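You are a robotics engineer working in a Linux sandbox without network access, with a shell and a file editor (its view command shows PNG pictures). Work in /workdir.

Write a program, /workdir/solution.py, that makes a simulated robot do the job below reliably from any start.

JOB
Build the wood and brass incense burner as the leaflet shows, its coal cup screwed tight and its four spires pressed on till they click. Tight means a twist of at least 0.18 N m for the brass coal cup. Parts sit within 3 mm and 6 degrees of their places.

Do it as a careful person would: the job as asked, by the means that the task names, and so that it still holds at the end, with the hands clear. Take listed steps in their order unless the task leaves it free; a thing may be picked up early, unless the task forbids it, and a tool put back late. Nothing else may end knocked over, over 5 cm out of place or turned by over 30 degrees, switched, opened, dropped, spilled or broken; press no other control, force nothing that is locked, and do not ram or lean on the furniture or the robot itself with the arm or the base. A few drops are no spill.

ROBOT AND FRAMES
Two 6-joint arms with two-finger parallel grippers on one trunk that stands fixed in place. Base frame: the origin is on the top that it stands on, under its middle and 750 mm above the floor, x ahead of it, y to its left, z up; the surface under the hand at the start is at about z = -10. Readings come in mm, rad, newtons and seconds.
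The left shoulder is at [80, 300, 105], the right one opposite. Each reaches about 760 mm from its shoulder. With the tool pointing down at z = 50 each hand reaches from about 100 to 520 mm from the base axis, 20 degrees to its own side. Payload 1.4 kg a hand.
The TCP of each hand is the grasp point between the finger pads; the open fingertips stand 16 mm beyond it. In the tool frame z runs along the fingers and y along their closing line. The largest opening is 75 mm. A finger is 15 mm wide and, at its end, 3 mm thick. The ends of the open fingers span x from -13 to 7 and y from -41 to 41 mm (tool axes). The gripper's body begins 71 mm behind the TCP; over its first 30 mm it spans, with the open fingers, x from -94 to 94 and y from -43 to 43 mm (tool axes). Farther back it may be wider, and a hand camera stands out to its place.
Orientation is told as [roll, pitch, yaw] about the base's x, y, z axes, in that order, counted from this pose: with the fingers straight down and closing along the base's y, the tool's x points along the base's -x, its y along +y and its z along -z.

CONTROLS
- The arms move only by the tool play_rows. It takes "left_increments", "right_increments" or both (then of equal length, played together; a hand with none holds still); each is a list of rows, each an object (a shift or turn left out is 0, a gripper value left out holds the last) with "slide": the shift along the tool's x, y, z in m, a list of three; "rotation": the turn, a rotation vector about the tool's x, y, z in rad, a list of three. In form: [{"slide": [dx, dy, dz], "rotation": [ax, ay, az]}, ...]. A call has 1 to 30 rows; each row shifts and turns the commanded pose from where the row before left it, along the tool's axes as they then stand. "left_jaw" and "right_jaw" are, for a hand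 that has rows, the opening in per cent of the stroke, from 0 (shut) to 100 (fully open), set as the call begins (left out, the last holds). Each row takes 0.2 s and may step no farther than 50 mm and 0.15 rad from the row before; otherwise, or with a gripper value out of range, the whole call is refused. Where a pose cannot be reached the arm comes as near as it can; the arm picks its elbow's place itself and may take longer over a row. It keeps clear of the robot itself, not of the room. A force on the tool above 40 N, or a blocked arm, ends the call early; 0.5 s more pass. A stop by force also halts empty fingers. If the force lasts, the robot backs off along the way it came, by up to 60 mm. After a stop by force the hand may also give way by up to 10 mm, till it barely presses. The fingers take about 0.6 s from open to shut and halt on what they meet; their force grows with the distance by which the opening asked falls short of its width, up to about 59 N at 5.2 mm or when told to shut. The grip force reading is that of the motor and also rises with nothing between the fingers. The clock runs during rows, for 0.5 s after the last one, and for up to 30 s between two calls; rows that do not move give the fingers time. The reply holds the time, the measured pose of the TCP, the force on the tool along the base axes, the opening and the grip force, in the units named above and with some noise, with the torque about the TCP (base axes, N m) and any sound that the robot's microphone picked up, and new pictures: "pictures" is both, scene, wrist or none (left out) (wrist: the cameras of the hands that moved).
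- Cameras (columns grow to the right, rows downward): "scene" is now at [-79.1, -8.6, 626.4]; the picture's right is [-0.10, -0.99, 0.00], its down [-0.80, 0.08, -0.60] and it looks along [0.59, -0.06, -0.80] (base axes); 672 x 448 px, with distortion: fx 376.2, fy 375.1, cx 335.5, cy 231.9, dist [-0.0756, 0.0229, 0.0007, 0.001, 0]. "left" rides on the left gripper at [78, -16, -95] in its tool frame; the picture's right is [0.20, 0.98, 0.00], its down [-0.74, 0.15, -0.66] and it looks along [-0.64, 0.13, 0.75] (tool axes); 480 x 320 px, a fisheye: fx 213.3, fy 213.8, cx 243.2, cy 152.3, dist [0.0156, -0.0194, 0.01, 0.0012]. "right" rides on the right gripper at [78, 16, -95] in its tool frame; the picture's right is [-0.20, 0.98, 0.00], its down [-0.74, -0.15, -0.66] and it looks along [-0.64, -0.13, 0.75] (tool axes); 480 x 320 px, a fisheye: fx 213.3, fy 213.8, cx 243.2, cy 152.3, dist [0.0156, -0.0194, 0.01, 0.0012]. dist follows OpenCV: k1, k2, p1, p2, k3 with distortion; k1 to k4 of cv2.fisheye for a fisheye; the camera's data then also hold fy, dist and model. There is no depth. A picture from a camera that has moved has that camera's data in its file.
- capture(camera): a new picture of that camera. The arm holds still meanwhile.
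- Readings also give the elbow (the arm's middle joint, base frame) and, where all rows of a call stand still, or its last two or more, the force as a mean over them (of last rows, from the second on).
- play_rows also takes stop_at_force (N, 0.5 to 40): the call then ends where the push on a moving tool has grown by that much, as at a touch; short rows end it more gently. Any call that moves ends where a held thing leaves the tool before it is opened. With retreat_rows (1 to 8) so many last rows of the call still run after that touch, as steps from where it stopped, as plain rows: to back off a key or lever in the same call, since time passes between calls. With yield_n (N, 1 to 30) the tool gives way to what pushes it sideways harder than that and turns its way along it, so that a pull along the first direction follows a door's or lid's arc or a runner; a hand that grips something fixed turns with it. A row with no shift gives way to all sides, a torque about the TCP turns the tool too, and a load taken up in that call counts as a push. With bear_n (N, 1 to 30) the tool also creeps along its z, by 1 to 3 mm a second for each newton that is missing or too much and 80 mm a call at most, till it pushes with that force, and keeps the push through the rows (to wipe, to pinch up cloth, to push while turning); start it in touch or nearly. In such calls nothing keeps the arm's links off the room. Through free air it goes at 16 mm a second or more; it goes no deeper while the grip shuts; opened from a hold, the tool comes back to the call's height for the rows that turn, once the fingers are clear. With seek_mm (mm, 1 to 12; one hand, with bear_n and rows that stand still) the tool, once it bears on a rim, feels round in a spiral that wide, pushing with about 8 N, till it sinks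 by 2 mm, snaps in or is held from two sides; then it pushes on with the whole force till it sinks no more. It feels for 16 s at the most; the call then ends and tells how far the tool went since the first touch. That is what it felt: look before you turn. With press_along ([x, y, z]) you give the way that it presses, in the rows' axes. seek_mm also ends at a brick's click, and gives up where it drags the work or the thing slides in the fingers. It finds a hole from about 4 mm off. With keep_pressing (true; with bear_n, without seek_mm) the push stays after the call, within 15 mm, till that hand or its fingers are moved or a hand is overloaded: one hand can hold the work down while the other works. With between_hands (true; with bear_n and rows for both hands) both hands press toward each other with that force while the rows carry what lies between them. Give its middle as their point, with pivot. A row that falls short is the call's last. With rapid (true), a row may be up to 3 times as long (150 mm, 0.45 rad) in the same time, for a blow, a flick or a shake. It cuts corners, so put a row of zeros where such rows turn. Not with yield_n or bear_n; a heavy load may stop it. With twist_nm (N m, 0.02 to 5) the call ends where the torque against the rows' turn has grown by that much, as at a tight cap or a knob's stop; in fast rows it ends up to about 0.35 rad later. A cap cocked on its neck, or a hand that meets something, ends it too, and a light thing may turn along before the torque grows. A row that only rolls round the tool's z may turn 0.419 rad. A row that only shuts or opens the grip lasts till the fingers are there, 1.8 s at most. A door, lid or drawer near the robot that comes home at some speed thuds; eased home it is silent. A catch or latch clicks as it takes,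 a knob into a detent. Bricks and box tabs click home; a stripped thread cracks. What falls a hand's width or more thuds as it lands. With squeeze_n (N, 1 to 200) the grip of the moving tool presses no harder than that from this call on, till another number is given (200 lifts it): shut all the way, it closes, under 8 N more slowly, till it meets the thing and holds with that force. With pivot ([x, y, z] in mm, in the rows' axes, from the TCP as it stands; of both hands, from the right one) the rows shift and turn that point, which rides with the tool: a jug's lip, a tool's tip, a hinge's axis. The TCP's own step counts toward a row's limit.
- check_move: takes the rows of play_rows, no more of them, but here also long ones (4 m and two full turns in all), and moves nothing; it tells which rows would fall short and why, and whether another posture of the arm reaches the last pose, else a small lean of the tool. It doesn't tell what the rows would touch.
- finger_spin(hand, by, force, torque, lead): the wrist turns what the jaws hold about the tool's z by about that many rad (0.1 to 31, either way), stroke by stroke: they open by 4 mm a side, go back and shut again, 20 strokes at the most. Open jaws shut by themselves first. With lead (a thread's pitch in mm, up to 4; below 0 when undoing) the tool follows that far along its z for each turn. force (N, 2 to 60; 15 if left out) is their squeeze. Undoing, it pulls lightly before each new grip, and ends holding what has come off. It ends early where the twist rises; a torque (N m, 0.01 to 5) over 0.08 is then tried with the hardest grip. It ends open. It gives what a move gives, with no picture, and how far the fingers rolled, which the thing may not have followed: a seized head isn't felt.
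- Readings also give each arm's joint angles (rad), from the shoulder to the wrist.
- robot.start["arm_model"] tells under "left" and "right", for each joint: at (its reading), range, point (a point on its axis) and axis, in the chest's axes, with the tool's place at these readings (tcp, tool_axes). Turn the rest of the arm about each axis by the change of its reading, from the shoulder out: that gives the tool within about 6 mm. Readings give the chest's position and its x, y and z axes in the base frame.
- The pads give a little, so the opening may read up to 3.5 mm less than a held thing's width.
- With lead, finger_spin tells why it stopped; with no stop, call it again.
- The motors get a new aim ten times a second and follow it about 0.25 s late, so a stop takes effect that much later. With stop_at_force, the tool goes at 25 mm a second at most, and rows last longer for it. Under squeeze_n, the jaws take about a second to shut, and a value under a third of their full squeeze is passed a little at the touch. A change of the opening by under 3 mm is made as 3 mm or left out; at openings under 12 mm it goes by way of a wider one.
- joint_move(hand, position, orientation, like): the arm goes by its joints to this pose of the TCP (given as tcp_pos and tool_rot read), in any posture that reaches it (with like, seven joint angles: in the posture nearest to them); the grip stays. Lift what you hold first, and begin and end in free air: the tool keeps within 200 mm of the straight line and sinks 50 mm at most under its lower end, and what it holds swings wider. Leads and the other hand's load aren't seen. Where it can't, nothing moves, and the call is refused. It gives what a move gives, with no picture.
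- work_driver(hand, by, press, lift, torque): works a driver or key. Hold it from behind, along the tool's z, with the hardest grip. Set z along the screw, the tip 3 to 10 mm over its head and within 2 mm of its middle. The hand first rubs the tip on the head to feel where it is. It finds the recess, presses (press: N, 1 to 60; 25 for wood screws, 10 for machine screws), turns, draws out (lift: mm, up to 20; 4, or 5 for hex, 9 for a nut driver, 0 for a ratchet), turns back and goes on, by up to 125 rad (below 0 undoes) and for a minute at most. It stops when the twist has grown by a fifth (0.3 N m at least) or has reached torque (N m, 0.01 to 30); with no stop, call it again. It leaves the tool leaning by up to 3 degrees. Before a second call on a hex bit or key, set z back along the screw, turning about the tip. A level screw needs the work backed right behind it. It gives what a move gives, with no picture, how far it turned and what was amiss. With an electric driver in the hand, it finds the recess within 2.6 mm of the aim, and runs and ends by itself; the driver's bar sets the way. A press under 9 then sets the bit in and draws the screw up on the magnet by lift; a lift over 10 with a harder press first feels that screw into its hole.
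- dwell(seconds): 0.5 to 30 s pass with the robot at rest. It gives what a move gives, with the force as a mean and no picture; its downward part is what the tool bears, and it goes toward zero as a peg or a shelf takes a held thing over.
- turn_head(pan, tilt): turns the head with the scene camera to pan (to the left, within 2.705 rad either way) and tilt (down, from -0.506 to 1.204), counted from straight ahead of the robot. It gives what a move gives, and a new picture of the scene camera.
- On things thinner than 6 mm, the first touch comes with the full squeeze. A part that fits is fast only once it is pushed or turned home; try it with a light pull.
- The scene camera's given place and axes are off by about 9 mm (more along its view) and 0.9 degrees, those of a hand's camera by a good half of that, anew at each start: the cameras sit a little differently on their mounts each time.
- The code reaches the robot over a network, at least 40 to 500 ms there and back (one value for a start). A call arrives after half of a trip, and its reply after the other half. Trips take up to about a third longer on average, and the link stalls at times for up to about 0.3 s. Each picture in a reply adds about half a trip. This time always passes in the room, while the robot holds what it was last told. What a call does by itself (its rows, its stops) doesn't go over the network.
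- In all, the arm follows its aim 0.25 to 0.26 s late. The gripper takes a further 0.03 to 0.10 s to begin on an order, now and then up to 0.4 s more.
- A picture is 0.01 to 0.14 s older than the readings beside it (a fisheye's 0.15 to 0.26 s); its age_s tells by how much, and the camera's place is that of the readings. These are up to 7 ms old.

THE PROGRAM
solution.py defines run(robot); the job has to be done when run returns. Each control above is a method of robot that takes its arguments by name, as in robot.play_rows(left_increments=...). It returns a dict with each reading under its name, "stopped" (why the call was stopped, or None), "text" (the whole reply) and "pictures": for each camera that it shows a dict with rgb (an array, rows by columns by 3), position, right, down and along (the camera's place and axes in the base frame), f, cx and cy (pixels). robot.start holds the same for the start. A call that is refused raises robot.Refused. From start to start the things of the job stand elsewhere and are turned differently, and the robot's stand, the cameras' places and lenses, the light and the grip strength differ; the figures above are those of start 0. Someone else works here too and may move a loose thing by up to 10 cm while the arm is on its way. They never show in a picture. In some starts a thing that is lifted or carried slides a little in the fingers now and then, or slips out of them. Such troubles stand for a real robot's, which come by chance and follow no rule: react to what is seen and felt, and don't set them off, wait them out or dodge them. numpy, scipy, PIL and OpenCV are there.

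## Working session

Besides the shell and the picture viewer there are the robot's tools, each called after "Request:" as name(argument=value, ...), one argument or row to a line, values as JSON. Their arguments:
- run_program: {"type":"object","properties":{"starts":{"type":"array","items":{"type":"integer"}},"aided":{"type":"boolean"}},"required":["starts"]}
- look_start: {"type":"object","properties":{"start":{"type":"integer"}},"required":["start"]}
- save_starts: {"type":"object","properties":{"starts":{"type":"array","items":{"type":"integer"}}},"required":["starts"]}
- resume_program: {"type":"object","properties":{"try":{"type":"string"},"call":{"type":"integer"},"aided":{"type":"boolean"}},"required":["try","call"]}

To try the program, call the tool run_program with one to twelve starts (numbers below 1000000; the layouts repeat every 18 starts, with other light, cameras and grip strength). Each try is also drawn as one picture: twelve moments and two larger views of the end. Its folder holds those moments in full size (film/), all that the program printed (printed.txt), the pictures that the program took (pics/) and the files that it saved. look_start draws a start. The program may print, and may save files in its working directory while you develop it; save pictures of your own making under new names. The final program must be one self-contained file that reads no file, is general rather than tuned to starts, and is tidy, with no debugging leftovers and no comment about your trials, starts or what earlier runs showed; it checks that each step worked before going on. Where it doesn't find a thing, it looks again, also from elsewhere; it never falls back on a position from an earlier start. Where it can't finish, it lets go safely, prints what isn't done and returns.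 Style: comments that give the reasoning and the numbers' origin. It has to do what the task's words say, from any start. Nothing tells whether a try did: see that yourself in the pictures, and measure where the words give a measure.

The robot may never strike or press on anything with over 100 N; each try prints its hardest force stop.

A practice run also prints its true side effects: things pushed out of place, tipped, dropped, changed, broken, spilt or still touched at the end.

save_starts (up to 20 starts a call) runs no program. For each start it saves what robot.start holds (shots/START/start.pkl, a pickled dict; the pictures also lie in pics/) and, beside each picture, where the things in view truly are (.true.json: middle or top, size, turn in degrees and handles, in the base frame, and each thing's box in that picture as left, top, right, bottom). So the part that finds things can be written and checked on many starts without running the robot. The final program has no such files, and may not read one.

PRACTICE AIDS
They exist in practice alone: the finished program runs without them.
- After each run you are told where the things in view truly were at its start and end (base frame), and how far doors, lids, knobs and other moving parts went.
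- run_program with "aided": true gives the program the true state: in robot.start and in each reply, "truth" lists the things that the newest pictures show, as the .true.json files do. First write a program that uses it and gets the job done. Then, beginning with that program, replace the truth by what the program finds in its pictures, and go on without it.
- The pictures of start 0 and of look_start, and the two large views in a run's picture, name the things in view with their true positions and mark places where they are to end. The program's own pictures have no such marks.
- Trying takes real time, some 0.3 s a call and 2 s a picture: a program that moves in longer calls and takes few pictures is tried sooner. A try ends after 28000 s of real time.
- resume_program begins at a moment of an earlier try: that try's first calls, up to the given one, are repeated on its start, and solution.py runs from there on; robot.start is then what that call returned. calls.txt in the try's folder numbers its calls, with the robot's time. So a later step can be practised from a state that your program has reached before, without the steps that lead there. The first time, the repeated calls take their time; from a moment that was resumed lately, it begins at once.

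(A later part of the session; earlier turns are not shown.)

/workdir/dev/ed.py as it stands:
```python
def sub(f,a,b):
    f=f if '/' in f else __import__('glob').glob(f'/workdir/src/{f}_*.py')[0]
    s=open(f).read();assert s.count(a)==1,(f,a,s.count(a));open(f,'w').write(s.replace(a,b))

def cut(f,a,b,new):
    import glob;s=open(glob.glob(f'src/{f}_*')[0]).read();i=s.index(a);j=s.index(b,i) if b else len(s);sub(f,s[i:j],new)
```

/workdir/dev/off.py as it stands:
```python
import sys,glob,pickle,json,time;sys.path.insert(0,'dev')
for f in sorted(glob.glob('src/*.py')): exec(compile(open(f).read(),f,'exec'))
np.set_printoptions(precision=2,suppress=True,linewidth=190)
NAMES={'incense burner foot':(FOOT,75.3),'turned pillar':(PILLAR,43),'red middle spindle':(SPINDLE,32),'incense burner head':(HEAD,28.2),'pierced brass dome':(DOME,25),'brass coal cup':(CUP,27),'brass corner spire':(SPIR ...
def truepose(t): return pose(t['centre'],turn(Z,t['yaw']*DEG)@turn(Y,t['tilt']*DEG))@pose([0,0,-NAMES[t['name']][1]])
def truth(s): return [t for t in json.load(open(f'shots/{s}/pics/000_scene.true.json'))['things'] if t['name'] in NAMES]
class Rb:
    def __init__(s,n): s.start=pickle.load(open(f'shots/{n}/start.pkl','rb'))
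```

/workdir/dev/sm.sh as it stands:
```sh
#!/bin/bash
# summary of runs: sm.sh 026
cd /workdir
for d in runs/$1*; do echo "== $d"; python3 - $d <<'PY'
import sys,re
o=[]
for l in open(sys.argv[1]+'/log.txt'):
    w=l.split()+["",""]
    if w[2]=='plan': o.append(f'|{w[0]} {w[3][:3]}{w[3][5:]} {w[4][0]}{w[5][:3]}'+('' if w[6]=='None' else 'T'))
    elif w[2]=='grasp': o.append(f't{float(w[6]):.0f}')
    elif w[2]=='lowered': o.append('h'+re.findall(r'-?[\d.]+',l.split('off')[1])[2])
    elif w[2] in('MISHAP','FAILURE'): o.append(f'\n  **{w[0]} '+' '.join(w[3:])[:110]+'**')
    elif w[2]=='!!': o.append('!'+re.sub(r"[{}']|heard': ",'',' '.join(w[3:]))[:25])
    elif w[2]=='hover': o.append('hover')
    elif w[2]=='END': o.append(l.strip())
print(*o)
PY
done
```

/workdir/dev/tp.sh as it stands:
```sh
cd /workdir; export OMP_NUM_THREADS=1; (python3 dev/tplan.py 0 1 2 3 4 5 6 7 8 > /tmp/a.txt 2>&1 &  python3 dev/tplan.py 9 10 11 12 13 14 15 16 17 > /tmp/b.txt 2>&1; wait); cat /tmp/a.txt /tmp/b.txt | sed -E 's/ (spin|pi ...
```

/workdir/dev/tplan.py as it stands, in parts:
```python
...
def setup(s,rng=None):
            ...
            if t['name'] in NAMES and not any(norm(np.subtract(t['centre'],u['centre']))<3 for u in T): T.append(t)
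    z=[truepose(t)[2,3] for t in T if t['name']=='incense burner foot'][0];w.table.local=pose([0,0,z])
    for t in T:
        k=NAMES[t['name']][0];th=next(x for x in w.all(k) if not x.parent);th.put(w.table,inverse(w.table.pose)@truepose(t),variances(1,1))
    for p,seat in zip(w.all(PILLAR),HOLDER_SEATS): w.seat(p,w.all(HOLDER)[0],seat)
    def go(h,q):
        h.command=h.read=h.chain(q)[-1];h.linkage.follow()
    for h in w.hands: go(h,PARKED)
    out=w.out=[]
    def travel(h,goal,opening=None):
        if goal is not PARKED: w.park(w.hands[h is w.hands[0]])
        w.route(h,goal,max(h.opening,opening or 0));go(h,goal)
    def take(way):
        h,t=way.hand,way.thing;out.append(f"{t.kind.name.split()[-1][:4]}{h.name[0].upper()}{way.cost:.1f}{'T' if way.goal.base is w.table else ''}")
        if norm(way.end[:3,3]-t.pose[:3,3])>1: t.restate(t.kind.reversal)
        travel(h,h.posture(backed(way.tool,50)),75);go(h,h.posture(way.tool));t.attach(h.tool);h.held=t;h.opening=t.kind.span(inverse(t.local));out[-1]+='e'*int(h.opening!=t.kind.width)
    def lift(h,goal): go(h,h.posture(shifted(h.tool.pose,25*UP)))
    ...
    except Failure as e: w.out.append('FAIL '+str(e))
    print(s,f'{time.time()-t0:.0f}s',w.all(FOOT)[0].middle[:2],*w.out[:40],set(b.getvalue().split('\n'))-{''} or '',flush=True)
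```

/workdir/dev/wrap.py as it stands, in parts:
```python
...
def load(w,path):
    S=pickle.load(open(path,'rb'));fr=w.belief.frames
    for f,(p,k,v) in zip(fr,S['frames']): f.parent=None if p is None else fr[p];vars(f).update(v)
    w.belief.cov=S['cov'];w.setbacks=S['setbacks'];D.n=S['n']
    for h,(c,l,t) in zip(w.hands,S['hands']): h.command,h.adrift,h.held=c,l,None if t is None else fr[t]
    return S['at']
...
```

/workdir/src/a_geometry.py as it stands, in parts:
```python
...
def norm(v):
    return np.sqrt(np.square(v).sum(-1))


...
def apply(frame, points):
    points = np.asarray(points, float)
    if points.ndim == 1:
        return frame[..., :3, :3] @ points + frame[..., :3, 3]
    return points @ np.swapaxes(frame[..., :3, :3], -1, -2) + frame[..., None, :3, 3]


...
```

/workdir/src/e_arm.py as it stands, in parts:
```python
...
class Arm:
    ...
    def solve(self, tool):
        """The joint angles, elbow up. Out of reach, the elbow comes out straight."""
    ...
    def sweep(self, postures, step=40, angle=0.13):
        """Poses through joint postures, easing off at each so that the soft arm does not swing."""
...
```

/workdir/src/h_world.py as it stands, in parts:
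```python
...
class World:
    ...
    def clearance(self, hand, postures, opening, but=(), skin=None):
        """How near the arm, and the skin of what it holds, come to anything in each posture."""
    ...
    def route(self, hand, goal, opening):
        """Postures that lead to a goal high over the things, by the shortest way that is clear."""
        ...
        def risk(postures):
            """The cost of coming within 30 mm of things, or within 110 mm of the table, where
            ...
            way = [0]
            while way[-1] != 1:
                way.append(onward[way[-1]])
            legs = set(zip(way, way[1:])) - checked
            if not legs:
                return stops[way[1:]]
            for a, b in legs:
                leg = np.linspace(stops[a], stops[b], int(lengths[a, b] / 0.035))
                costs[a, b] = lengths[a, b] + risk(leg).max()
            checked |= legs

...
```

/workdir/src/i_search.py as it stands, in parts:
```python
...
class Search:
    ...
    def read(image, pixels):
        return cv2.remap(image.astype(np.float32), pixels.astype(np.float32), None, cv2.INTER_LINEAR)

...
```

```bash
cd /workdir && cat src/c_parts.py src/k_survey.py
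```

```text
# --------------------------------------------------------------------------------------
# The parts. Their profiles were fitted to close pictures, to about 0.3 mm. A part's origin
# is the middle of its lower end, and its z points up when it is in its place.
# --------------------------------------------------------------------------------------

FOOT_TOP, ROD_TOP = 53.4, 150.6
TENON, SHAFT = 11.0, 64.0  # a pillar's ends, and its length between them (the spindle's too)
HEAD_FLOOR, HEAD_RIM, PIN = 22.0, 48.0, 8.5
CUP_RIM, DOME_LIP = 54.0, 6.2
THREAD, PITCH = 4.0, 1.0  # how far the cup is screwed down, and how far with each turn
WALL_SLOPE = np.arctan2(60 - 46.1, HEAD_RIM - HEAD_FLOOR)  # of the head's outer faces
SPINS = np.arange(0, 360, 15) * DEG


def mirrored(half, length):
    return half + [(r, length - z) for r, z in half[::-1]]


def grip(point, depth, tilt, axes=np.eye(3)):
    """The tool with a point at some depth between its pads, and its camera side tilted down."""
    return pose(point, axes @ turn(Y, -tilt * DEG) @ DOWN) @ pose([1, 0, -depth])


class Kind:
    """A kind of thing. The first of its bodies is the main one."""

    def __init__(self, name, bodies, marks=()):
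        self.name, self.shape, self.body = name, Shape(bodies, marks), bodies[0]


class Part(Kind):
    """A kind of round or square thing.

    rests: the leans, in degrees, in which it can lie on the table, the usual one first;
    width: between the pads when it is held; hold: the height on it that the pads take;
    depth: how far beyond the TCP that is; tilts: the tool's, in degrees, the best first;
    travel: how far it sinks from where it first meets its peg or hole to its seat;
    weight: in newtons."""

    def __init__(self, name, bodies, marks=(), rests=(0,), width=0, hold=0, depth=0, tilts=(),
                 travel=0, weight=0.3):
        super().__init__(name, bodies, marks)
        self.rests, self.width, self.hold, self.depth = rests, width, hold, depth
        self.travel, self.weight = travel, weight
        self.radius, self.height = self.body.start.max(0)
        self.reversal = pose(UP * self.height, DOWN)  # turns it end for end
        self.spins = SPINS[::6] if self.body.square else SPINS
        self.grips = [(grip(UP * hold, depth, tilt), abs(tilt - tilts[0]) / 40) for tilt in tilts]
        # A few points on its edges, about a centimetre apart, stand for it when it is carried.
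        points = np.vstack([body.creases[:, 0] + body.at for body in bodies])
        cells = points // min(self.radius, 15)
        self.skin = points[np.unique(cells, axis=0, return_index=True)[1]]

    def span(self, hold):
        """Its width between the pads in a grip, which is the tool's pose in its own frame."""
        return self.height if abs(hold[2, 1]) > 0.9 else self.width

    def resting(self, rest, headings):
        """Its poses on a level face, with its middle over that face's origin."""
        sine, cosine = np.sin(rest * DEG), np.cos(rest * DEG)
        place = [-sine * self.height / 2, 0, (self.body.start @ [sine, -cosine]).max()]
        return pose(axes=turn(Z, headings)) @ pose(place, turn(Y, rest * DEG))


FOOT = Part('foot',
            [Body(WOOD, [(0, 0), (62, 0), (62, 10.9), (57.4, 10.9), (43.7, 40), (46, 41),
                         (46, FOOT_TOP), (0, FOOT_TOP)], square=True),
             Body(BRASS, [(0, FOOT_TOP), (2.8, FOOT_TOP), (2.8, ROD_TOP - 1.5), (1.6, ROD_TOP),
                          (0, ROD_TOP)])],
            [(ring(4.6, *corner * 30, FOOT_TOP), HOLE, WOOD) for corner in CORNERS]
            + panels(51.5, 25.8, -25.3 * DEG, (35, 9.2), 12.6, 6))
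HOLDER = Part('pillar holder', [Body(BEECH, [(0, 0), (50, 0), (50, 20), (0, 20)], square=True)])
TIN = Part('tin of polish', [Body(BRASS, [(0, 0), (39.5, 0), (39.5, 28), (0, 28)])])
SPINDLE = Part('spindle',
               [Body(RED, mirrored([(0, 0), (12.7, 0), (12.7, 7.7), (7.9, 14), (11.4, 23),
                                    (12.2, 29)], SHAFT))],
               [(ring(4, 0, 0, SHAFT), HOLE, RED)],
               rests=(0, 90), width=26, hold=60, depth=5, tilts=(30, 20, 10, 0, -12, 40, 50, 60, 72),
               travel=ROD_TOP - FOOT_TOP)
PILLAR = Part('pillar',
              [Body(WOOD, mirrored([(0, 0), (3.1, 0), (4.3, 1.5), (4.3, TENON), (8.7, TENON),
                                    (8.7, 18.5), (8.2, 24.2), (6.4, 27.2), (8.1, 40)],
                                   SHAFT + 2 * TENON))],
              rests=(90,), width=18, hold=70, depth=5, tilts=(32, 22, 10, 0, -12, 42, 52, 62, 74),
              travel=TENON)
HEAD = Part('head',
            [Body(WOOD, [(0, 0), (46.1, 0), (46.1, 21.7), (60, HEAD_RIM), (45.1, HEAD_RIM),
                         (36, HEAD_FLOOR), (0, HEAD_FLOOR)], square=True)]
            + [Body(BRASS, [(0, 0), (2.3, 0), (2.3, PIN - 1), (1.4, PIN), (0, PIN)],
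                    at=(*corner * 53, HEAD_RIM)) for corner in CORNERS],
            [(ring(3.7, 0, 0, HEAD_FLOOR), HOLE, WOOD)] + panels(53.3, 35, WALL_SLOPE, (38.5, 9.3), 13.8, 6.2),
            width=13.5, weight=1.8, travel=ROD_TOP - FOOT_TOP - SHAFT)
CUP = Part('coal cup',
           [Body(BRASS, [(0, 0), (15.7, 0), (15.5, 15.6), (23.8, 25.4), (27.3, 37.6),
                         (27.5, CUP_RIM), (25, CUP_RIM), (24.5, 38), (15, 23), (0, 23)])],
           rests=(0, 71), width=55, weight=1.5, hold=46, depth=6, tilts=(28, 18, 5, -8, 38, 48, 58),
           travel=HEAD.travel - HEAD_FLOOR)
SPIRE = Part('spire',
             [Body(BRASS, [(0, 0), (7.3, 0), (7.3, 2.7), (6.5, 5), (7.3, 7.5), (7.2, 16.7),
                           (4.6, 23.2), (1, 33), (0, 33)])],
             [(ring(3, 0, 0, 0)[::-1], HOLE, BRASS)],
             rests=(90, 0), width=14.5, hold=13, depth=10, tilts=(30, 20, 10, 0, 40, 48, 56), travel=PIN)
DOME = Part('dome',
            [Body(BRASS, [(0, 0), (24, 0), (24, DOME_LIP), (28, DOME_LIP), (27.2, 8.5), (23.6, 16),
                          (18.5, 22), (12, 26.8), (5.4, 31), (6.8, 35), (6.8, 45.6), (0, 50.5)])],
            rests=(0, 119), width=14, hold=41, depth=10, tilts=(35, 25, 12, 0, -12, 45, 55),
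            travel=DOME_LIP)
# The head is wider than the hand opens, so it is taken by a wall. It would swing till the
# wall's outer face lay flat on a pad, so the tool leans by that slope from the outset.
HEAD.grips = [(grip([0, -49.5, 39.5], 7, tilt, turn(X, WALL_SLOPE) @ turn(Z, side)),
               abs(tilt - 15) / 40) for tilt in (-10, 2, 15, 28, 40) for side in (0, np.pi)]

# In the leaflet's order: what each kind of part goes on, and its seats there.
SEATS = {SPINDLE: (FOOT, [pose(FOOT_TOP * UP)]),
         PILLAR: (FOOT, [pose([*corner * 30, FOOT_TOP - TENON]) for corner in CORNERS]),
         HEAD: (FOOT, [pose((FOOT_TOP + SHAFT) * UP)]),
         CUP: (HEAD, [pose(HEAD_FLOOR * UP)]),
         SPIRE: (HEAD, [pose([*corner * 53, HEAD_RIM]) for corner in CORNERS]),
         DOME: (CUP, [pose((CUP_RIM - DOME_LIP) * UP)])}
HOLDER_SEATS = [pose([*corner * 26, HOLDER.height - TENON]) for corner in CORNERS]

# The leaflet is an A3 card that leans back on a prop; its x runs to the reader's right.
LEAFLET_FACE = pose([0, -97, 0], turn(X, 63.2 * DEG))
LEAFLET = Kind('leaflet',
               [Block(TABLE, *[np.array([[x, -97, 0], [x, 97, 0], [x, 37, 265]], float)
                               for x in (-210, 210)], False)],
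               [(apply(LEAFLET_FACE, (CORNERS * 34 + [102, 49]) @ np.eye(2, 3)), WOOD, TABLE)])
# The middles of its printed pictures, the dark square "from above" first.
LEAFLET_PRINT = apply(LEAFLET_FACE, np.array(
    [[102, 49], [-100, 30], [-100, 71], [-149, 118], [-48, 125], [-149, 203], [-49, 201],
     [52, 200], [153, 233]]) @ np.eye(2, 3))


# --------------------------------------------------------------------------------------
# Looking round for the things, at the start and whenever one is not where it was.
# --------------------------------------------------------------------------------------

PANS = (0, 0.75, -0.75)  # with a tilt of 0.95 rad these views cover all that the arms reach
TOUR = [(250, 0)] + [(x, y * side) for side in (1, -1) for x, y in
                     ((450, 130), (250, 280), (430, 450), (220, 560), (0, 520), (80, 130))]


class Survey(World):

    def vacant(self, thing, base, seats):
        """The seats on a base that no other thing of the same kind has taken."""
        taken = [base.sees(other)[:2, 3] for other in self.all(thing.kind)
                 if other.parent is base and other is not thing]
        return [seat for seat in seats if all(norm(seat[:2, 3] - place) > 15 for place in taken)]

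    def seat(self, thing, base, seat):
        thing.put(base, seat, variances([0.4, 0.4, 1], 1))
        thing.slack = variances(2, 3)

    def scan(self, hand=None):
        """Take a picture, forget what has left its place on the table, and look for the lost."""
        view, camera = self.picture(hand)
        for thing in self.around(camera.pose[:3, 3], 300 if hand else np.inf):
            if self.see(view, camera, thing) == 0 and thing.parent is self.table and not hand:
                thing.lose()
        leaflet, = self.all(LEAFLET)
        if not hand and not leaflet.known:
            Search(self, view, camera).find_leaflet(leaflet)
        Search(self, view, camera).find_parts()
        # What has slipped from the fingers may have dropped into a seat.
        for thing in self.stock:
            if hand and thing.kind in SEATS:
                for kind, seats in [SEATS[thing.kind]] + [(HOLDER, HOLDER_SEATS)] * (thing.kind is PILLAR):
                    base, = self.all(kind)
                    for seat in self.vacant(thing, base, seats):
                        if not thing.parent and base in view.confirmed:
                            self.seat(thing, base, seat)
                            if not self.see(view, camera, thing):
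                                thing.lose()

    def face(self, pan):
        self.call('turn_head', pan=float(pan), tilt=0.95)

    def hover(self, place, thing):
        """Bring a free hand's camera to some 270 mm from a place. Returns that hand."""
        choices = []
        for hand, tilt in itertools.product(self.hands, (-35, -15, 5)):
            tools = (pose(place, turn(Z, SPINS)) @ grip(0 * UP, 0, tilt)
                     @ pose(1.2 * hand.camera.local[:3, 3]))
            costs = awkwardness(self, hand, [tools], thing) + (np.inf if hand.held else 0)
            choices.append(Way(costs.min(), hand=hand, tool=tools[costs.argmin()]))
        best = cheapest(choices)
        if np.isinf(best.cost):
            raise Mishap('no hand can look there')
        self.travel(best.hand, best.hand.posture(best.tool), 75)
        return best.hand

    def viewpoints(self, thing):
        """Move on from one view to the next, each time giving the hand whose camera has it,
        or None for the scene camera."""
        yield from [hand for hand in self.hands if not hand.parked()] + [None]
        if thing.pose[:2, 3].any():  # it has been seen before
            with contextlib.suppress(Mishap):
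                yield self.hover(np.minimum(thing.middle, [np.inf, np.inf, 80]), thing)
        for hand in self.hands:
            self.park(hand)
        for pan in PANS:
            yield self.face(pan)
        for hand, swivel in itertools.product(self.hands, (1.0, -0.7)):  # parked arms hide a strip
            with contextlib.suppress(Mishap):
                self.travel(hand, PARKED + swivel * hand.side * np.eye(6)[0])
                yield self.face(PANS[hand.side])
        for x, y in TOUR:
            with contextlib.suppress(Mishap):
                yield self.hover([x, y, 60], thing)

    def find(self, thing):
        """Look from more and more places till a thing is found, then face the burner again."""
        if thing.known:
            return
        for hand in self.viewpoints(thing):
            self.scan(hand)
            if thing.known:
                return self.face(bearing(self.all(FOOT)[0].middle - self.eye.pose[:3, 3]))
        raise Failure(f'the {thing.kind.name} cannot be found')

    def take_stock(self):
        for hand in self.hands:
            # Nothing is known yet. Rearing at the shoulder takes a hand up and no farther out.
            hand.play(hand.sweep([hand.solve(hand.command) + [0, -0.5, 0.1, 0, 0, 0]]))
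            self.park(hand)
        (leaflet,), (holder,), (foot,) = map(self.all, (LEAFLET, HOLDER, FOOT))
        for pillar, seat in zip(self.all(PILLAR), HOLDER_SEATS):
            self.seat(pillar, holder, seat)  # each is looked at closely before it is taken
        for pan in PANS:
            if not leaflet.known:
                self.face(pan)
                Search(self, *self.picture()).find_leaflet(leaflet)
        for pan in PANS:
            if len(self.things) < len(self.stock):
                self.face(pan)
                Search(self, *self.picture()).find_parts()
        self.face(bearing(foot.middle - self.eye.pose[:3, 3]))
```

```bash
cd /workdir && python3 - <<'E'
exec(open('dev/ed.py').read())
sub('h',"costs[a, b] = lengths[a, b] + risk(leg).max()","costs[a, b] = costs[b, a] = lengths[a, b] + risk(leg).max()")
sub('dev/tplan.py',"        w.route(h,goal,max(h.opening,opening or 0));go(h,goal)","""        op=max(h.opening,opening or 0);t0=time.time();way=w.route(h,goal,op);t0=time.time()-t0
        P=np.array([h.command]+h.sweep(way,8,.03));Q=h.solve(P);skin=apply(h.held.local,h.held.kind.skin) if h.held else None
        g=w.clearance(h,Q,op,[h.held],skin);d=np.minimum(norm(P[:,:3,3]-P[0,:3,3]),norm(P[:,:3,3]-P[-1,:3,3]))
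        w.stats.append((len(way),t0,g[d>40].min(initial=99),g[d>100].min(initial=99),g.min()-min(g[0],g[-1])));go(h,goal)""")
sub('dev/tplan.py',"    out=w.out=[]","    out=w.out=[];w.stats=[]")
sub('dev/tplan.py',"    print(s,","    S=np.array(w.stats);print(s,f'legs {S[:,0].mean():.1f} t {S[:,1].max():.1f} gaps',S[:,2:].min(0),end=' ')\n    print(")
E
time dev/tp.sh
```

```text
bash: dev/tp.sh: Permission denied

real	0m0.001s
user	0m0.001s
sys	0m0.000s
```

```bash
cd /workdir && chmod +x dev/*.sh; time dev/tp.sh | cut -c1-260
```

```text
0 legs 2.3 t 1.6 gaps [17. 27. -3.] 18s [ 413. -102.] (130) L1.2 L2.5 ! L1.3 R3.3 ! L1.8 R2.8 ! L3.2 R2.5 ! 
1 legs 2.3 t 1.7 gaps [17. 23. -2.] 16s [307. -35.] (130) L1.8 R2.9 ! L2.8 R2.9 ! L3.3 ! L5.2 L2.3 ! 
2 legs 2.2 t 2.1 gaps [17. 24. -4.] 24s [ 429. -193.] (140) L1.3 R3.0 ! L1.4 R2.3 ! R1.6 R3.0 ! L2.0 R3.0 ! 
3 legs 2.2 t 1.7 gaps [16. 22. -7.] 21s [ 400. -187.] (130) L1.2 R3.1 ! L1.3 R2.4 ! R1.7 R3.0 ! L5.0T L1.7 R3.0 ! 
4 legs 2.3 t 1.5 gaps [17. 24. -0.] 24s [ 284. -118.] (140) L1.2 R2.9 ! L1.4 R2.8 ! R2.4 R3.0 ! R5.2T L1.3 L2.6 ! 
5 legs 2.4 t 1.3 gaps [17. 23. -0.] 18s [258. -16.] NO spire (130) L1.7 R3.1 ! L1.9 L3.1 ! R2.6 ! R5.6 L2.6 ! 
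6 legs 2.3 t 2.8 gaps [16. 23. -0.] 25s [ 202. -214.] headR3.5T cupR2.5 (100) L1.8 L3.3 ! L1.8 R3.2 ! L2.8 ! R5.3T L1.9 L4.1 ! domeR3.6T 
7 legs 2.3 t 2.7 gaps [16. 25. -5.] 21s [ 409. -376.] (120) L1.2 R3.1 ! L1.2 R3.1 ! L1.5 R3.0 ! L1.9 R3.1 ! 
8 legs 2.3 t 3.1 gaps [17. 27. -3.] 23s [389.  -7.] (130) L1.2 R2.2 ! L1.3 L2.3 ! L1.7 L3.1 ! L5.1T R1.6 R3.1 ! 
9 legs 2.3 t 1.0 gaps [16. 24. -6.] 19s [376.  10.] (110) L1.2 L3.1 ! L1.8 R2.5 ! R2.0 L2.4 ! L3.1 R3.7 ! 
10 legs 2.2 t 1.7 gaps [13. 26. -9.] 15s [402. 228.] (130) L1.6 L3.0 ! L2.9 L2.3 ! L6.0 ! L3.5 L3.0 ! 
11 legs 2.3 t 2.2 gaps [18. 22. -1.] 28s [330. -54.] (120) L1.7 R2.9 ! L1.9 R2.6 ! R5.1T R1.3 L2.3 ! L7.4Te R1.9 R3.0 ! 
12 legs 2.3 t 2.9 gaps [17. 19. -3.] 25s [323. -90.] (140) L1.3 R3.0 ! L1.7 L2.6 ! R2.4 R3.1 ! R7.8Te L2.0 R3.0 ! 
13 legs 2.0 t 1.3 gaps [16. 21. -2.] 17s [ 318. -120.] (140) L1.2 L2.3 ! L1.3 R2.6 ! R1.8 R3.0 ! L3.5 ! 
14 legs 2.2 t 3.8 gaps [ 17.  25. -10.] 24s [399.  91.] (130) L1.7 L2.3 ! L2.9 R2.3 ! R3.1 L3.2 ! L7.8 L3.0 ! 
15 legs 2.4 t 1.5 gaps [17. 22. -2.] 22s [ 340. -177.] (130) L1.2 R3.0 ! L1.2 L3.0 ! L2.4 R2.9 ! R5.4T L1.4 R2.8 ! 
16 legs 2.2 t 1.6 gaps [17. 25. -7.] 17s [212. -26.] (140) L2.6 R2.9 ! L3.0 ! R3.6 ! L5.5T L2.2 R2.3 ! 
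17 legs 2.4 t 2.1 gaps [16. 25. -2.] 19s [ 297. -208.] (130) R1.9 R3.1 ! L2.5 R3.4 ! L2.7 R3.4 ! R3.0 R3.1 ! 
real	3m12.029s
user	6m16.842s
sys	0m0.212s
```

```bash
cd /workdir && for s in 36 37 42 43 45 46 47 48 50 52 53; do dev/sm.sh 027_start$s | head -5 | cut -c1-420; done
```

```text
== runs/027_start36
|11 spi r0.0 t30 h-0.6 |55 pil2 r1.0 t32 h-0.5 |95 pil3 r0.1 
  **98 the pillar is not where it was  ** |101 pil3 r0.9 
  **104 the pillar is not where it was  ** hover |111 pil0 r0.5 t32 h-0.2 |144 pil1 r0.0 t32 h-0.4 |183 pil3 r0.5 
  **187 the pillar is not where it was  ** hover 
== runs/027_start37
|11 spi r0.0 t30 h0.2 |53 pil3 l0.6 t22 h-0.2 |88 pil2 r0.2 t32 h10.9 h0.5 |134 pil1 r0.0 t32 h0.6 |168 pil0 l0.0 t32 h0.8 |204 hea r0.2 t32 h1.1 |246 cup l1.0 t38 !stopped: stopped in row 6 
  **263 the left arm stopped: stopped in row 6 (left hand): the held thing left the tool; the commanded pose is now th** |268 cup l4.2 t72 
  **285 the foot is not where it was  ** hover 
  **288 no hand can look there  ** hover 
== runs/027_start42
|15 spi l0.7 t40 h0.9 |56 pil3 r1.0 
  **63 the pillar is not where it was  ** |67 pil0 r1.1 t10 h0.9 |104 pil1 r1.5 t10 !right hand out of reach,  
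  **119 the right arm stopped: row 8 (row 8: the arm would meet the robot's body; short by 5.0 mm and 0.0 rad)  ** 
  **121 the pillar cannot reach its place as it is held  ** 
== runs/027_start43
|37 spi r0.1 
  **40 the spindle is not where it was  ** hover hover |79 spi r0.2 t30 h96.1 h0. hover hover |169 pil2 r0.4 t32 h1.3 hover hover |250 pil1 r0.2 t32 h-0.2 hover hover hover hover hover hover hover hover hover hover hover hover hover |371 pil3 r0.2 t32 h11.2 h0.2 |417 pil0 r0.1 t32 h0.3 |451 hea r0.4 t32 h-0.5 |491 cup r2.0 
  **493 the coal cup is not where it was  ** |500 cup l4.9T !left hand out of reach, a 
  **509 the left arm stopped: row 3 (row 3: the arm would meet the other arm; short by 6.0 mm and 0.0 rad)  ** |511 cup l5.4T !left hand out of reach, a 
== runs/027_start45
|15 spi r1.2 t60 h1. |59 pil0 l0.3 t32 h-0.8 |96 pil1 r0.2 t32 h-0.2 |129 pil3 r0.1 t32 h-0.3 |163 pil2 l0.4 t42 h9.4 h0.7 |209 hea r0.3 t32 h10.3 h11.7 h12.2 h10.6 h0.5 |314 cup r1.4 t38 h12.6 h11.8 h11.8 h10.5 h11.5 h7.3 !thud   
  **644 the coal cup does not come tight  ** 
  **655 the coal cup is not where it was  ** hover hover hover hover hover hover hover hover hover hover hover hover hover hover 
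  **728 the spindle cannot be found  ** 731 1135s END cpu 75.03
== runs/027_start46
|11 spi l0.0 t30 h93.6 h0.7 |67 pil3 l0.2 t32 h0.5 |95 pil0 l0.5 t32 h0.1 |124 pil1 l0.4 t32 h11.5 h10.4 h11.3 h-0.2 |204 pil2 l0.2 t32 h-8.3 
  **240 the pillar does not sit right  ** |241 pil2 l0.3 
  **244 the pillar is not where it was  ** |247 pil2 l0.5 t32 h0.2 |283 hea l0.2 t32 h31.5 h0.5 |347 cup l1.2 t38 h10.8 h11.2 h11. h6.7 
  **644 the coal cup does not come tight  ** 
== runs/027_start47
|11 spi r0.0 t30 h1.1 |49 pil1 l0.2 t32 h-0.3 |91 pil2 l0.8 t42 h0.1 |122 pil3 r0.3 t42 h10.9 h0.4 |170 pil0 l0.0 t32 h-0.2 |206 hea l0.1 
  **211 the head is not where it was  ** |214 hea l0.7 t39 
  **233 the foot is not where it was  ** hover 
  **237 no hand can look there  ** h-0.1 |267 hea l0.4 t32 h0.2 |312 cup r1.0 t38 
== runs/027_start48
|15 spi l0.2 t30 h-0.5 |55 pil2 r0.3 t32 h-0.2 |87 pil3 l0.2 t32 h-0.2 |123 pil1 l0.1 t32 h0.3 |160 pil0 r0.1 t32 h10.8 h0.5 |204 hea r0.3 
  **207 the head is not where it was  ** hover hover hover hover hover hover hover hover hover hover |274 hea r0.2 t32 h-1.8 
  **315 the head is not where it was  ** |319 hea r0.5 t32 h-7.3 
  **364 the head is not where it was  ** hover hover hover hover hover hover hover hover hover hover hover hover hover hover 
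== runs/027_start50
|11 spi l0.0 t30 h-1.9 |57 pil2 r0.9 t42 h-1.6 
  **96 the pillar does not sit right  ** |97 pil2 r1.7 t42 h10.1 h-0.1 
  **162 the pillar is not where it was  ** |166 pil3 r1.0 
  **169 the pillar is not where it was  ** |172 pil0 l1.5 t32 h0.1 |208 pil1 l0.5 t22 h14.9 h10.9 h11.9 h7.6 h9.9 h12.5 h12.6 h8.2 
== runs/027_start52
|11 spi l0.0 t30 h-1. |48 pil3 l0.5 t22 h0.1 |84 pil2 r0.2 t32 h1.1 |122 pil1 r0.0 t32 h10.4 h10.5 h11.2 
  **184 the right hand met something on its way  ** h11.8 h11.2 h11.2 h11.1 h11.4 h11. h11.1 h11.2 
  **257 the pillar does not go into its place  ** h-0.1 
  **282 the pillar is not where it was  ** hover 
== runs/027_start53
|11 spi r0.0 t30 h0. |54 pil2 r0.4 t32 h0.1 |89 pil3 r0.1 t32 h10.4 h14. h9.2 h10.3 h10.8 h10.5 h10.8 !thud   h10.7 
  **196 the pillar does not go into its place  ** h10.2 h0.4 
  **229 the pillar is not where it was  ** |233 pil1 r2.0 t22 h-0.3 |264 pil0 r0.3 t32 h-0.2 |298 pil3 r4.4T t77 h0.9 |330 pil3 l0.7 t77 h7.9 h8.8 h8.6 h10.2 h10.1 h10.5 h10.9 h9.8 
  **554 the pillar does not go into its place  ** 
```

```bash
cd /workdir && python3 -c "
import json;d=json.load(open('shots/3/pics/000_scene.true.json'));print([k for k in d]);[print(t) for t in d['things'][:4]];print([t['name'] for t in d['things']])" | cut -c1-420; cat src/i_search.py
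```

```text
['time_s', 'things']
{'name': 'incense burner foot', 'centre': [400.0, -187.0, 66.0], 'size': [124.0, 124.0, 151.0], 'yaw': -49.0, 'tilt': 0, 'foot_top_z': [-10.0, 141.0], 'box': [352, 192, 418, 260]}
{'name': 'turned pillar', 'centre': [319.0, 62.0, 42.0], 'size': [18.0, 18.0, 86.0], 'yaw': -94.0, 'tilt': 0, 'foot_top_z': [-1.0, 85.0], 'box': [284, 241, 294, 263]}
{'name': 'turned pillar', 'centre': [315.0, 10.0, 42.0], 'size': [18.0, 18.0, 86.0], 'yaw': -94.0, 'tilt': 0, 'foot_top_z': [-1.0, 85.0], 'box': [307, 241, 316, 263]}
{'name': 'turned pillar', 'centre': [267.0, 65.0, 42.0], 'size': [18.0, 18.0, 86.0], 'yaw': -94.0, 'tilt': 0, 'foot_top_z': [-1.0, 85.0], 'box': [281, 260, 293, 283]}
['incense burner foot', 'turned pillar', 'turned pillar', 'turned pillar', 'turned pillar', 'red middle spindle', 'incense burner head', 'pierced brass dome', 'brass coal cup', 'brass corner spire', 'brass corner spire', 'brass corner spire', 'brass corner spire', 'leaflet', 'pillar holder', 'tin of brass polish']
# --------------------------------------------------------------------------------------
# Search: finding things on the table by their colours and silhouettes.
# --------------------------------------------------------------------------------------

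# A tint is the pair of logarithms of red over green and green over blue. The table's stays
# under 0.12, in shadow too. Each material's points its own way, within these degrees.
HUES = {RED: (-5, 14), WOOD: (-30, 38), BEECH: (54, 58), BRASS: (65, 82)}
Sighting = collections.namedtuple('Sighting', 'score thing frame')


class Search:
    """Goes over one picture for the things whose places are not known."""

    def __init__(self, world, view, camera):
        self.world, self.view, self.camera = world, view, camera
        tint = -np.diff(np.log(view.colour + 0.04))
        self.hue, self.depth = bearing(tint) / DEG, norm(tint)
        self.mask()

    def mask(self):
        """Make the maps to match against. What arms or known things cover has no say in them."""
        grid = np.mgrid[:self.view.size[0]:2, :self.view.size[1]:2].T + 0.5
        pixels = grid.reshape(-1, 2)
        owner = trace(self.world.scene(self.camera), self.view.rays(pixels))[2]
        free = ((owner < 0) & self.view.shows(pixels, 0)).reshape(grid.shape[:2])
        self.free = cv2.erode(cv2.resize(free.astype(np.float32), self.view.size), None)
        # Dark wood pales where it shines, and the table has light stains: light needs more tint.
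        light = self.view.colour[..., 1]
        self.coloured = (self.free * (abs(self.hue - 25) < 75)
                         * np.clip(self.depth / 0.12 / (0.3 + light) - 1, 0, 1))
        self.bare = self.free * (self.depth < 0.2) * (light > DARK)
        # A pixel votes 1 for its own material and about 0 for another. The table votes -1,
        # but a grey that is too dark for it may be sheen on wood, and abstains.
        pale = (self.free - self.coloured) * np.clip((light - 0.3) / 0.15, 0, 1)
        self.votes = {}
        for material, hues in HUES.items():
            likeness = np.exp(-((self.hue - np.clip(self.hue, *hues)) / 11) ** 2)
            self.votes[material] = self.coloured * (1.1 * likeness - 0.1) - pale

    def pixels(self, points):
        """Where points, given in the table's frame, appear."""
        return self.view.pixels(apply(self.camera.sees(self.world.table), points))

    @staticmethod
    def read(image, pixels):
        return cv2.remap(image.astype(np.float32), pixels.astype(np.float32), None, cv2.INTER_LINEAR)

    def patches(self, image, height, radius, count=8):
        """The places in reach where a map, laid flat at a height, has a patch of some size."""
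        x, y = np.mgrid[-200:900:4, -900:900:4]
        places = np.stack([x, y, np.full(x.shape, height)], -1)
        flat, bare = (self.read(each, self.pixels(places)) for each in (image, self.bare))
        peaks = cv2.GaussianBlur(flat, (0, 0), radius / 6) - cv2.GaussianBlur(flat, (0, 0), radius / 3)
        found = ((peaks == ndimage.maximum_filter(peaks, 7)) & (peaks > 0.05)
                 & (cv2.GaussianBlur(bare, (0, 0), radius / 2) > 0.25)
                 & (np.hypot(x - 60, abs(y) - 300) < 750))
        return places[found][np.argsort(-peaks[found])[:count]]

    def find_leaflet(self, leaflet):
        """Its pictures are darker than the paper 45 mm to either side of each. It has to be
        found before the parts, or they might be taken for them."""
        best, most = None, 0.17
        offsets = np.mgrid[-20:21:5, -20:21:5, :1].reshape(3, -1, 1).transpose(1, 2, 0)
        for place in self.patches(self.coloured, LEAFLET_PRINT[0, 2], 35, 30):
            axes = turn(Z, bearing(place) + np.arange(-150, -29, 3) * DEG)
            frames = (pose(place + offsets, axes) @ pose(-LEAFLET_PRINT[0])).reshape(-1, 4, 4)
            left, *inked, right = (self.read(self.view.colour[..., 2], self.pixels(
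                apply(frames, LEAFLET_PRINT + [x, 0, 0]))) for x in (-45, -12, 0, 12, 45))
            scores = np.clip(np.minimum(left, right) - inked, 0, 0.4).mean((0, 2))
            if scores.max() > most:
                best, most = frames[scores.argmax()], scores.max()
        if best is not None:
            self.adopt(leaflet, best)

    def match(self, thing, frame):
        """Slide the silhouette of a thing, with all that it carries, to where it fits best."""
        seen = self.camera.sees(self.world.table) @ frame
        family = [(other.kind, seen @ thing.sees(other)) for other in self.world.stock
                  if other.rides_on(thing)]
        corners = np.vstack([self.view.pixels(apply(at, kind.skin)) for kind, at in family])
        low, high = corners.min(0), corners.max(0)
        step = max(0.7, (high - low).max() / 32)
        size = ((high - low) / step).astype(int)
        grid = low + step * np.mgrid[-16:size[0] + 17, -16:size[1] + 17].T
        inner = grid[9:-9, 9:-9]
        _, material, owner = (a.reshape(inner.shape[:2]) for a in trace(
            [(kind.shape, at) for kind, at in family], self.view.rays(inner.reshape(-1, 2))))
        gap = ndimage.distance_transform_edt(owner < 0)
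        inside, rim = gap == 0, (gap > 1.5 / step) & (gap < 5.5)

        def total(image, where):
            return cv2.matchTemplate(self.read(image, grid), where.astype(np.float32), cv2.TM_CCORR)

        scores = (sum(total(self.votes[m], material == m) for m in np.unique(material[inside]))
                  - total(self.coloured, rim) / 2)
        best = np.unravel_index(scores.argmax(), scores.shape)
        shown = total(self.free, inside)[best]
        # It has to be mostly in view, of the right colours, and mostly surrounded by our table.
        if (shown <= 0.7 * inside.sum() or scores[best] < 0.3 * shown
                or total(self.bare, rim)[best] < 0.55 * rim.sum()):
            return None
        middle = apply(frame, thing.kind.body.middle)
        eye = self.world.table.sees(self.camera)
        ray = eye[:3, :3] @ self.view.rays([self.pixels(middle) + step * np.subtract(best[::-1], 9)])[0]
        distance = (middle[2] - eye[2, 3]) / ray[2]
        return Sighting(scores[best] * (step * distance / self.view.focal[0]) ** 2, thing,
                        shifted(frame, eye[:3, 3] + distance * ray - middle))

    def sightings(self, thing):
        kind, table, scene = thing.kind, self.camera.sees(self.world.table), self.world.scene(self.camera)
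        for rest in kind.rests:
            headings = SPINS[::2] if rest else SPINS[:6] if kind.body.square else SPINS[:1]
            # A square thing is taken to have turned least, so that its load stays where it is.
            frames = kind.resting(rest, bearing(thing.local[:3, 0]) + headings - 45 * DEG)
            height = apply(frames[0], kind.body.middle)[2]
            for place in self.patches(np.maximum(self.votes[kind.body.material], 0), height,
                                      0.6 * kind.body.extent):
                found = [self.match(thing, frame) for frame in shifted(frames, place * [1, 1, 0])]
                # Silhouettes of kindred shapes differ by a tenth, so the edges have a say too.
                for score, _, frame in sorted(filter(None, found), key=lambda s: -s.score)[:3]:
                    spread = restated(variances([4, 4, 0.5], [0.5, 0.5, 10]),
                                      inverse(frame) @ pose(apply(frame, kind.body.middle)))
                    fit = Fit(self.view, [(kind.shape, table @ frame)] + scene, spread)
                    yield Sighting(score * (0.3 + fit.quality) * (1 if rest == kind.rests[0] else 0.8),
                                   thing, frame)

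    def find_parts(self):
        """Give each patch to the kind that explains most of it."""
        lost = {thing.kind: thing for thing in self.world.stock
                if not thing.parent and thing.kind is not LEAFLET}
        sightings = [sighting for thing in lost.values() for sighting in self.sightings(thing)]
        count = len(self.world.things)
        for _, like, frame in sorted(sightings, key=lambda sighting: -sighting.score):
            thing = next((thing for thing in self.world.all(like.kind) if not thing.parent), None)
            # The patch may be taken by now, and each find corrects the camera's pose a little.
            sighting = thing and self.match(thing, frame)
            if sighting:
                self.adopt(thing, sighting.frame)
        if len(self.world.things) > count:  # that may have freed the outline of a neighbour
            self.find_parts()

    def adopt(self, thing, frame):
        """Put a thing on the table where the picture shows it, unless its edges disagree."""
        world, last = self.world, thing.local
        thing.put(world.table, frame, variances(0.15, 0.15))
        thing.loosen(thing.level(50, 30))
        thing.slack = thing.level(10, 8)
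        shown, weights = self.camera.sees(thing), np.linalg.cholesky(inverse(thing.level(3, 8, 50))).T
        world.belief.tie(self.camera, thing, lambda seen: weights @ motion(shown, seen))
        if world.see(self.view, self.camera, thing) == 0:
            thing.parent, thing.local = None, last
        self.mask()
```

```bash
cd /workdir && cat src/d_vision.py
```

```text
# --------------------------------------------------------------------------------------
# Vision: the edges that the shapes should show are matched with those in a picture.
# --------------------------------------------------------------------------------------

class View:
    """A picture with its lens, in colours relative to the lit table."""

    def __init__(self, picture):
        self.focal = np.array([picture['f'], picture.get('fy', picture['f'])])
        self.centre = np.array([picture['cx'], picture['cy']])
        self.fisheye = picture.get('model') == 'fisheye'
        self.dist = np.array(picture.get('dist', np.zeros(5)), float)
        axes = np.array([picture['right'], picture['down'], picture['along']]).T
        self.given = pose(picture['position'], rot(rotvec(axes)))
        rgb = picture['rgb'].astype(np.float32)
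        self.size = np.array(rgb.shape[1::-1])
        # The pale table is the largest bright area below the horizon, so it serves as white.
        grid = np.mgrid[:self.size[0]:6, :self.size[1]:6].reshape(2, -1).T
        fall = self.rays(grid) @ self.given[2, :3]
        low = rgb[tuple(grid[fall <= max(-0.2, np.percentile(fall, 20))].T[::-1])]
        self.white = np.median(low[low.sum(1) >= 0.7 * np.percentile(low.sum(1), 95)], 0)
        self.colour = cv2.GaussianBlur(rgb / np.maximum(self.white, 1), (0, 0), 0.7)
        self.confirmed = set()  # the frames that it has shown to be where they are believed

    def pixels(self, points):
        """Where points, given in the camera's axes, appear."""
        x, y, z = np.moveaxis(points, -1, 0)
        k = self.dist
        if self.fisheye:
            r = np.maximum(np.hypot(x, y), 1e-9)
            a = np.arctan2(r, z)
            scale = a * np.polyval([*k[3::-1], 1], a * a) / r
            return np.stack([x * scale, y * scale], -1) * self.focal + self.centre
        z = np.maximum(z, 0.5 * np.hypot(x, y))  # the polynomial fails far outside the picture
        x, y = x / z, y / z
        r2 = x * x + y * y
        scale = np.polyval([k[4], k[1], k[0], 1], r2)
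        return np.stack([x * scale + 2 * k[2] * x * y + k[3] * (r2 + 2 * x * x),
                         y * scale + 2 * k[3] * x * y + k[2] * (r2 + 2 * y * y)],
                        -1) * self.focal + self.centre

    def rays(self, pixels):
        """Unit directions, in the camera's axes, of an array of pixels."""
        flat = (np.asarray(pixels, float) - self.centre) / self.focal
        if not self.fisheye and len(flat):
            flat = cv2.undistortPoints(flat.reshape(-1, 1, 2), np.eye(3), self.dist)[:, 0]
            return unit(np.c_[flat, np.ones(len(flat))])
        a = bent = np.maximum(norm(flat), 1e-9)
        for _ in range(4):
            a = bent / np.polyval([*self.dist[3::-1], 1], np.minimum(a * a, 2.5))
        return np.c_[flat * (np.sin(a) / bent)[:, None], np.cos(a)]

    def shows(self, pixels, border=3):
        inside = ((pixels > border) & (pixels < self.size - 1 - border)).all(-1)
        if self.fisheye:  # its picture is a disc as wide as the frame
            inside &= norm(pixels - self.centre) < self.size[0] / 2 - 8 - border
        return inside

    def sample(self, pixels):
        where = np.moveaxis(pixels, -1, 0)[::-1]
        return np.stack([ndimage.map_coordinates(self.colour[..., c], where, order=1, mode='nearest')
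                         for c in range(3)], -1)


def trace(scene, rays):
    """Depth, material and number of the first thing on each ray.

    A scene is a list of (shape, pose in the camera's frame)."""
    depth = np.full(len(rays), np.inf)
    material, owner = np.full(len(rays), TABLE), np.full(len(rays), -1)
    for number, (shape, frame) in enumerate(scene):
        eye, local = inverse(frame)[:3, 3], rays @ frame[:3, :3]
        for body in shape.bodies:
            reach = body.trace(eye, local)
            first = reach < depth
            depth[first], material[first], owner[first] = reach[first], body.material, number
    return depth, material, owner


class Outline:
    """The visible edges of the first thing of a scene, with the colour step expected at each."""

    def __init__(self, view, scene):
        self.view = view
        shape, frame = scene[0]
        eye = inverse(frame)[:3, 3]
        # A mark is of no use if it looks thin, or is seen so flatly that the varnish outshines it.
        self.points, self.along, middles = np.split(shape.marks[:, :9], 3, axis=1)
        pixel, across = self.project(frame)
        broad = ((view.pixels(apply(frame, middles)) - pixel) * across).sum(1) > 1.8
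        normals = unit(np.cross(self.along, middles - self.points))
        marks = shape.marks[broad & ((normals * unit(eye - middles)).sum(1) > 0.3)]
        found = [(marks[:, :3], marks[:, 3:6])] + [body.edges(eye) for body in shape.bodies]
        self.points, self.along = map(np.vstack, zip(*found))
        pixel, across = self.project(frame)
        # Blur makes edge points less than two pixels apart say the same.
        cells = np.c_[pixel // 2, np.round(across), norm(apply(frame, self.points)) // 8]
        chosen = np.unique(cells, axis=0, return_index=True)[1]
        chosen = chosen[view.shows(pixel[chosen])]
        # Rays just beside an edge tell whether it is hidden and what lies on its two sides.
        # Those further out tell whether another edge is so near that blur would merge them.
        beside = pixel[chosen] + np.array([-0.3, 0.3, -2.0, 2.0])[:, None, None] * across[chosen]
        depth, material, owner = (a.reshape(4, len(chosen)) for a
                                  in trace(scene, view.rays(beside.reshape(-1, 2))))
        keep = ((depth[:2].max(0) > norm(apply(frame, self.points[chosen])) - 1)
                & (owner[:2] == 0).any(0) & (material[:2] == material[2:]).all(0))
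        marked = chosen < len(marks)
        material[:2, marked] = marks[chosen[marked], 9:].T
        self.points, self.along = self.points[chosen[keep]], self.along[chosen[keep]]
        sides, own = material[:2, keep], owner[:2, keep] == 0
        self.outward = 1.0 * own[0] - own[1]
        # Other edges show only by their shading, which also decides if wood is the darker side.
        # Brass beside wood mirrors it.
        self.wooden = (sides == WOOD).any(0)
        self.plain = (sides[0] != sides[1]) & ~(self.wooden & np.isin(sides, (FINGER, RED, BRASS)).any(0))
        if shape.bodies[0].material == BRASS:  # broad, steep flanks fade into what they mirror
            flare = (self.points[:, :2] * self.along[:, :2]).sum(1) * self.along[:, 2]
            self.plain &= (flare < -0.1) | (self.along[:, 2] == 0) | (norm(self.points[:, :2]) < 12)
        # Behind an edge with nothing known there lies the pale table or the dark room.
        self.open = 1.0 * (sides[1] == TABLE) - (sides[0] == TABLE)
        steps = np.diff(COLOURS[[sides, np.where(sides == TABLE, ROOM, sides)]], axis=1)[:, 0]
        # Brass mirrors light and dark, so only its hue counts.
        self.steps = unit(steps - steps.mean(2, keepdims=True) * (sides == BRASS).any(0)[:, None])

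    def project(self, frame):
        pixel = self.view.pixels(apply(frame, self.points))
        along = unit(self.view.pixels(apply(frame, self.points + 0.05 * self.along)) - pixel)
        return pixel, along[:, ::-1] * [1, -1]

    def flow(self, frame):
        """How the edge points' pixels change with a small motion of the thing: n x 2 x 6."""
        pixels = [self.view.pixels(apply(nudged(frame, step), self.points))
                  for step in 1e-4 * np.eye(7, 6)]
        return np.stack(pixels[:6] - pixels[6], -1) / 1e-4

    def slide(self, frame, spread):
        """The shift in the picture that fits best, given its covariance."""
        pixel, across = self.project(frame)
        reach = int(min(3.5 * np.sqrt(spread.diagonal().max()), 60)) + 1
        smooth = np.pad(cv2.GaussianBlur(self.view.colour, (0, 0), 1.2),
                        [(reach + 4, reach + 4)] * 2 + [(0, 0)], 'edge')
        dx, dy = (cv2.Sobel(smooth, -1, *d) / 8 for d in ((1, 0), (0, 1)))
        dark = smooth[..., 1] < DARK
        chosen = np.flatnonzero(self.plain)
        shifts = np.mgrid[-reach:reach + 1, -reach:reach + 1].T
        score = np.zeros(shifts.shape[:2])
        for i in chosen[::1 + len(chosen) // 120]:
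            here, behind = (np.s_[v:v + 2 * reach + 1, u:u + 2 * reach + 1] for u, v in
                            np.round([pixel[i], pixel[i] + 3 * self.open[i] * across[i]]).astype(int) + 4)
            step = np.where(dark[behind][..., None], self.steps[1][i], self.steps[0][i])
            gx, gy = (dx[here] * step).sum(2), (dy[here] * step).sum(2)
            size = np.maximum(gx * across[i, 0] + gy * across[i, 1]
                              - abs(gx * across[i, 1] - gy * across[i, 0]), 0)
            score += size / (size + 0.04)
        score *= 1 - ((shifts @ inverse(spread)) * shifts).sum(2) / 50
        return shifts.reshape(-1, 2)[score.argmax()]

    def match(self, frame, reach):
        """Find each edge in the picture within reach pixels of where the pose puts it."""
        pixel, self.across = self.project(frame)
        offsets = np.arange(-reach - 3, reach + 3.1, 0.5)
        colours = self.view.sample(pixel[:, None] + offsets[:, None] * self.across[:, None])
        slope = (colours[:, 7:-3] - colours[:, 3:-7]) / 2
        dark = np.where(self.open[:, None] > 0, colours[:, 10:, 1], colours[:, :-10, 1]) < DARK
        step = np.where(dark[..., None], self.steps[1][:, None], self.steps[0][:, None])
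        plain = self.plain[:, None] & ~(dark & (self.wooden & (self.open != 0))[:, None])
        size = np.where(plain, (slope * step).sum(2), norm(slope))
        size = np.maximum(size - 0.008, 0)  # grain gives slopes of about this much a pixel
        before, here, after = size[:, :-2], size[:, 1:-1], size[:, 2:]
        offsets = offsets[6:-6]
        peaks = here / (here + 0.05) * ((here >= before) & (here > after))
        best = (np.arange(len(pixel)), (peaks * np.exp(-0.5 * (offsets / reach) ** 2)).argmax(1))
        bend = np.minimum(before[best] - 2 * here[best] + after[best], -1e-6)
        offset = offsets[best[1]] + np.clip(0.25 * (before[best] - after[best]) / bend, -0.3, 0.3)
        self.found = pixel + offset[:, None] * self.across
        self.strength, self.trust = peaks[best], np.where(plain[:, 1:-1][best], 1, 0.5)

    def misses(self, frame):
        """How far the matched edges lie from where a pose puts them, in pixels."""
        return ((self.view.pixels(apply(frame, self.points)) - self.found) * self.across).sum(1)

    def quality(self, frame):
        """The share of the edges, above all the plain ones, that lie where they belong."""
        self.match(frame, 2)
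        met = (abs(self.misses(frame)) < 1) & (self.strength > 0.25 * self.trust)
        return float(np.average(met, weights=self.trust ** 2))


class Fit:
    """The pose in which the first thing of a scene has its edges on those of the picture.

    The spread is the covariance of its pose, as a small motion: first before, then after."""

    def __init__(self, view, scene, spread):
        shape, start = scene[0]
        self.start, self.prior = start, spread
        self.frame, self.spread, self.quality = start, spread, 0.0
        self.outline = Outline(view, scene)
        if not self.visible():
            return
        flow = self.outline.flow(start)
        doubt = np.sqrt(np.einsum('npi,ij,npj->n', flow, spread, flow).mean())  # in pixels
        if doubt > 1.5 and self.outline.plain.mean() > 0.25:
            mean = flow.mean(0)
            wander = mean @ spread @ mean.T + np.eye(2)
            shift = self.outline.slide(start, wander)
            self.frame = nudged(start, spread @ mean.T @ inverse(wander) @ shift)
        for reach in (6, 4, 3, 2, 2)[0 if doubt > 4 else 2:]:
            self.outline = Outline(view, [(shape, self.frame)] + scene[1:])
            if not self.visible():
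                return
            self.outline.match(self.frame, reach)
            self.settle(reach / 4)
        self.quality = self.outline.quality(self.frame)

    def visible(self):
        return np.where(self.outline.plain, 1, 0.25).sum() >= 12

    def shift(self):
        return motion(self.start, self.frame)

    def surprise(self):
        """The square of how many standard deviations the fit lies from where it began."""
        return self.shift() @ inverse(self.prior) @ self.shift()

    def evidence(self, spread):
        """The log likelihood of the edges found, but for a constant, had this been the spread."""
        pull = inverse(self.spread) @ self.shift()
        known = inverse(self.spread) - inverse(self.prior) + inverse(spread)
        return (pull @ inverse(known) @ pull - np.linalg.slogdet(known @ spread)[1]) / 2

    def settle(self, tolerance):
        """Least squares that let stray edges go. A seventh unknown is how much blur and
        glare swell the whole outline (0.2 px); an edge point counts as good to 0.45 px."""
        outline = self.outline
        slopes = np.c_[np.einsum('np,npi->ni', outline.across, outline.flow(self.frame)),
                       outline.outward]
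        weights = outline.trust * (outline.strength / 0.45) ** 2
        prior, swell = np.eye(7) / 0.2 ** 2, 0.0
        prior[:6, :6] = inverse(self.prior)
        for _ in range(4):
            misses = outline.misses(self.frame) + swell * outline.outward
            weighted = slopes.T * weights / (1 + (misses / tolerance) ** 2) ** 2
            after = inverse(weighted @ slopes + prior)
            step = -after @ (weighted @ misses + prior @ np.r_[self.shift(), swell])
            self.frame, swell = nudged(self.frame, step[:6]), swell + step[6]
        self.spread = after[:6, :6]
```

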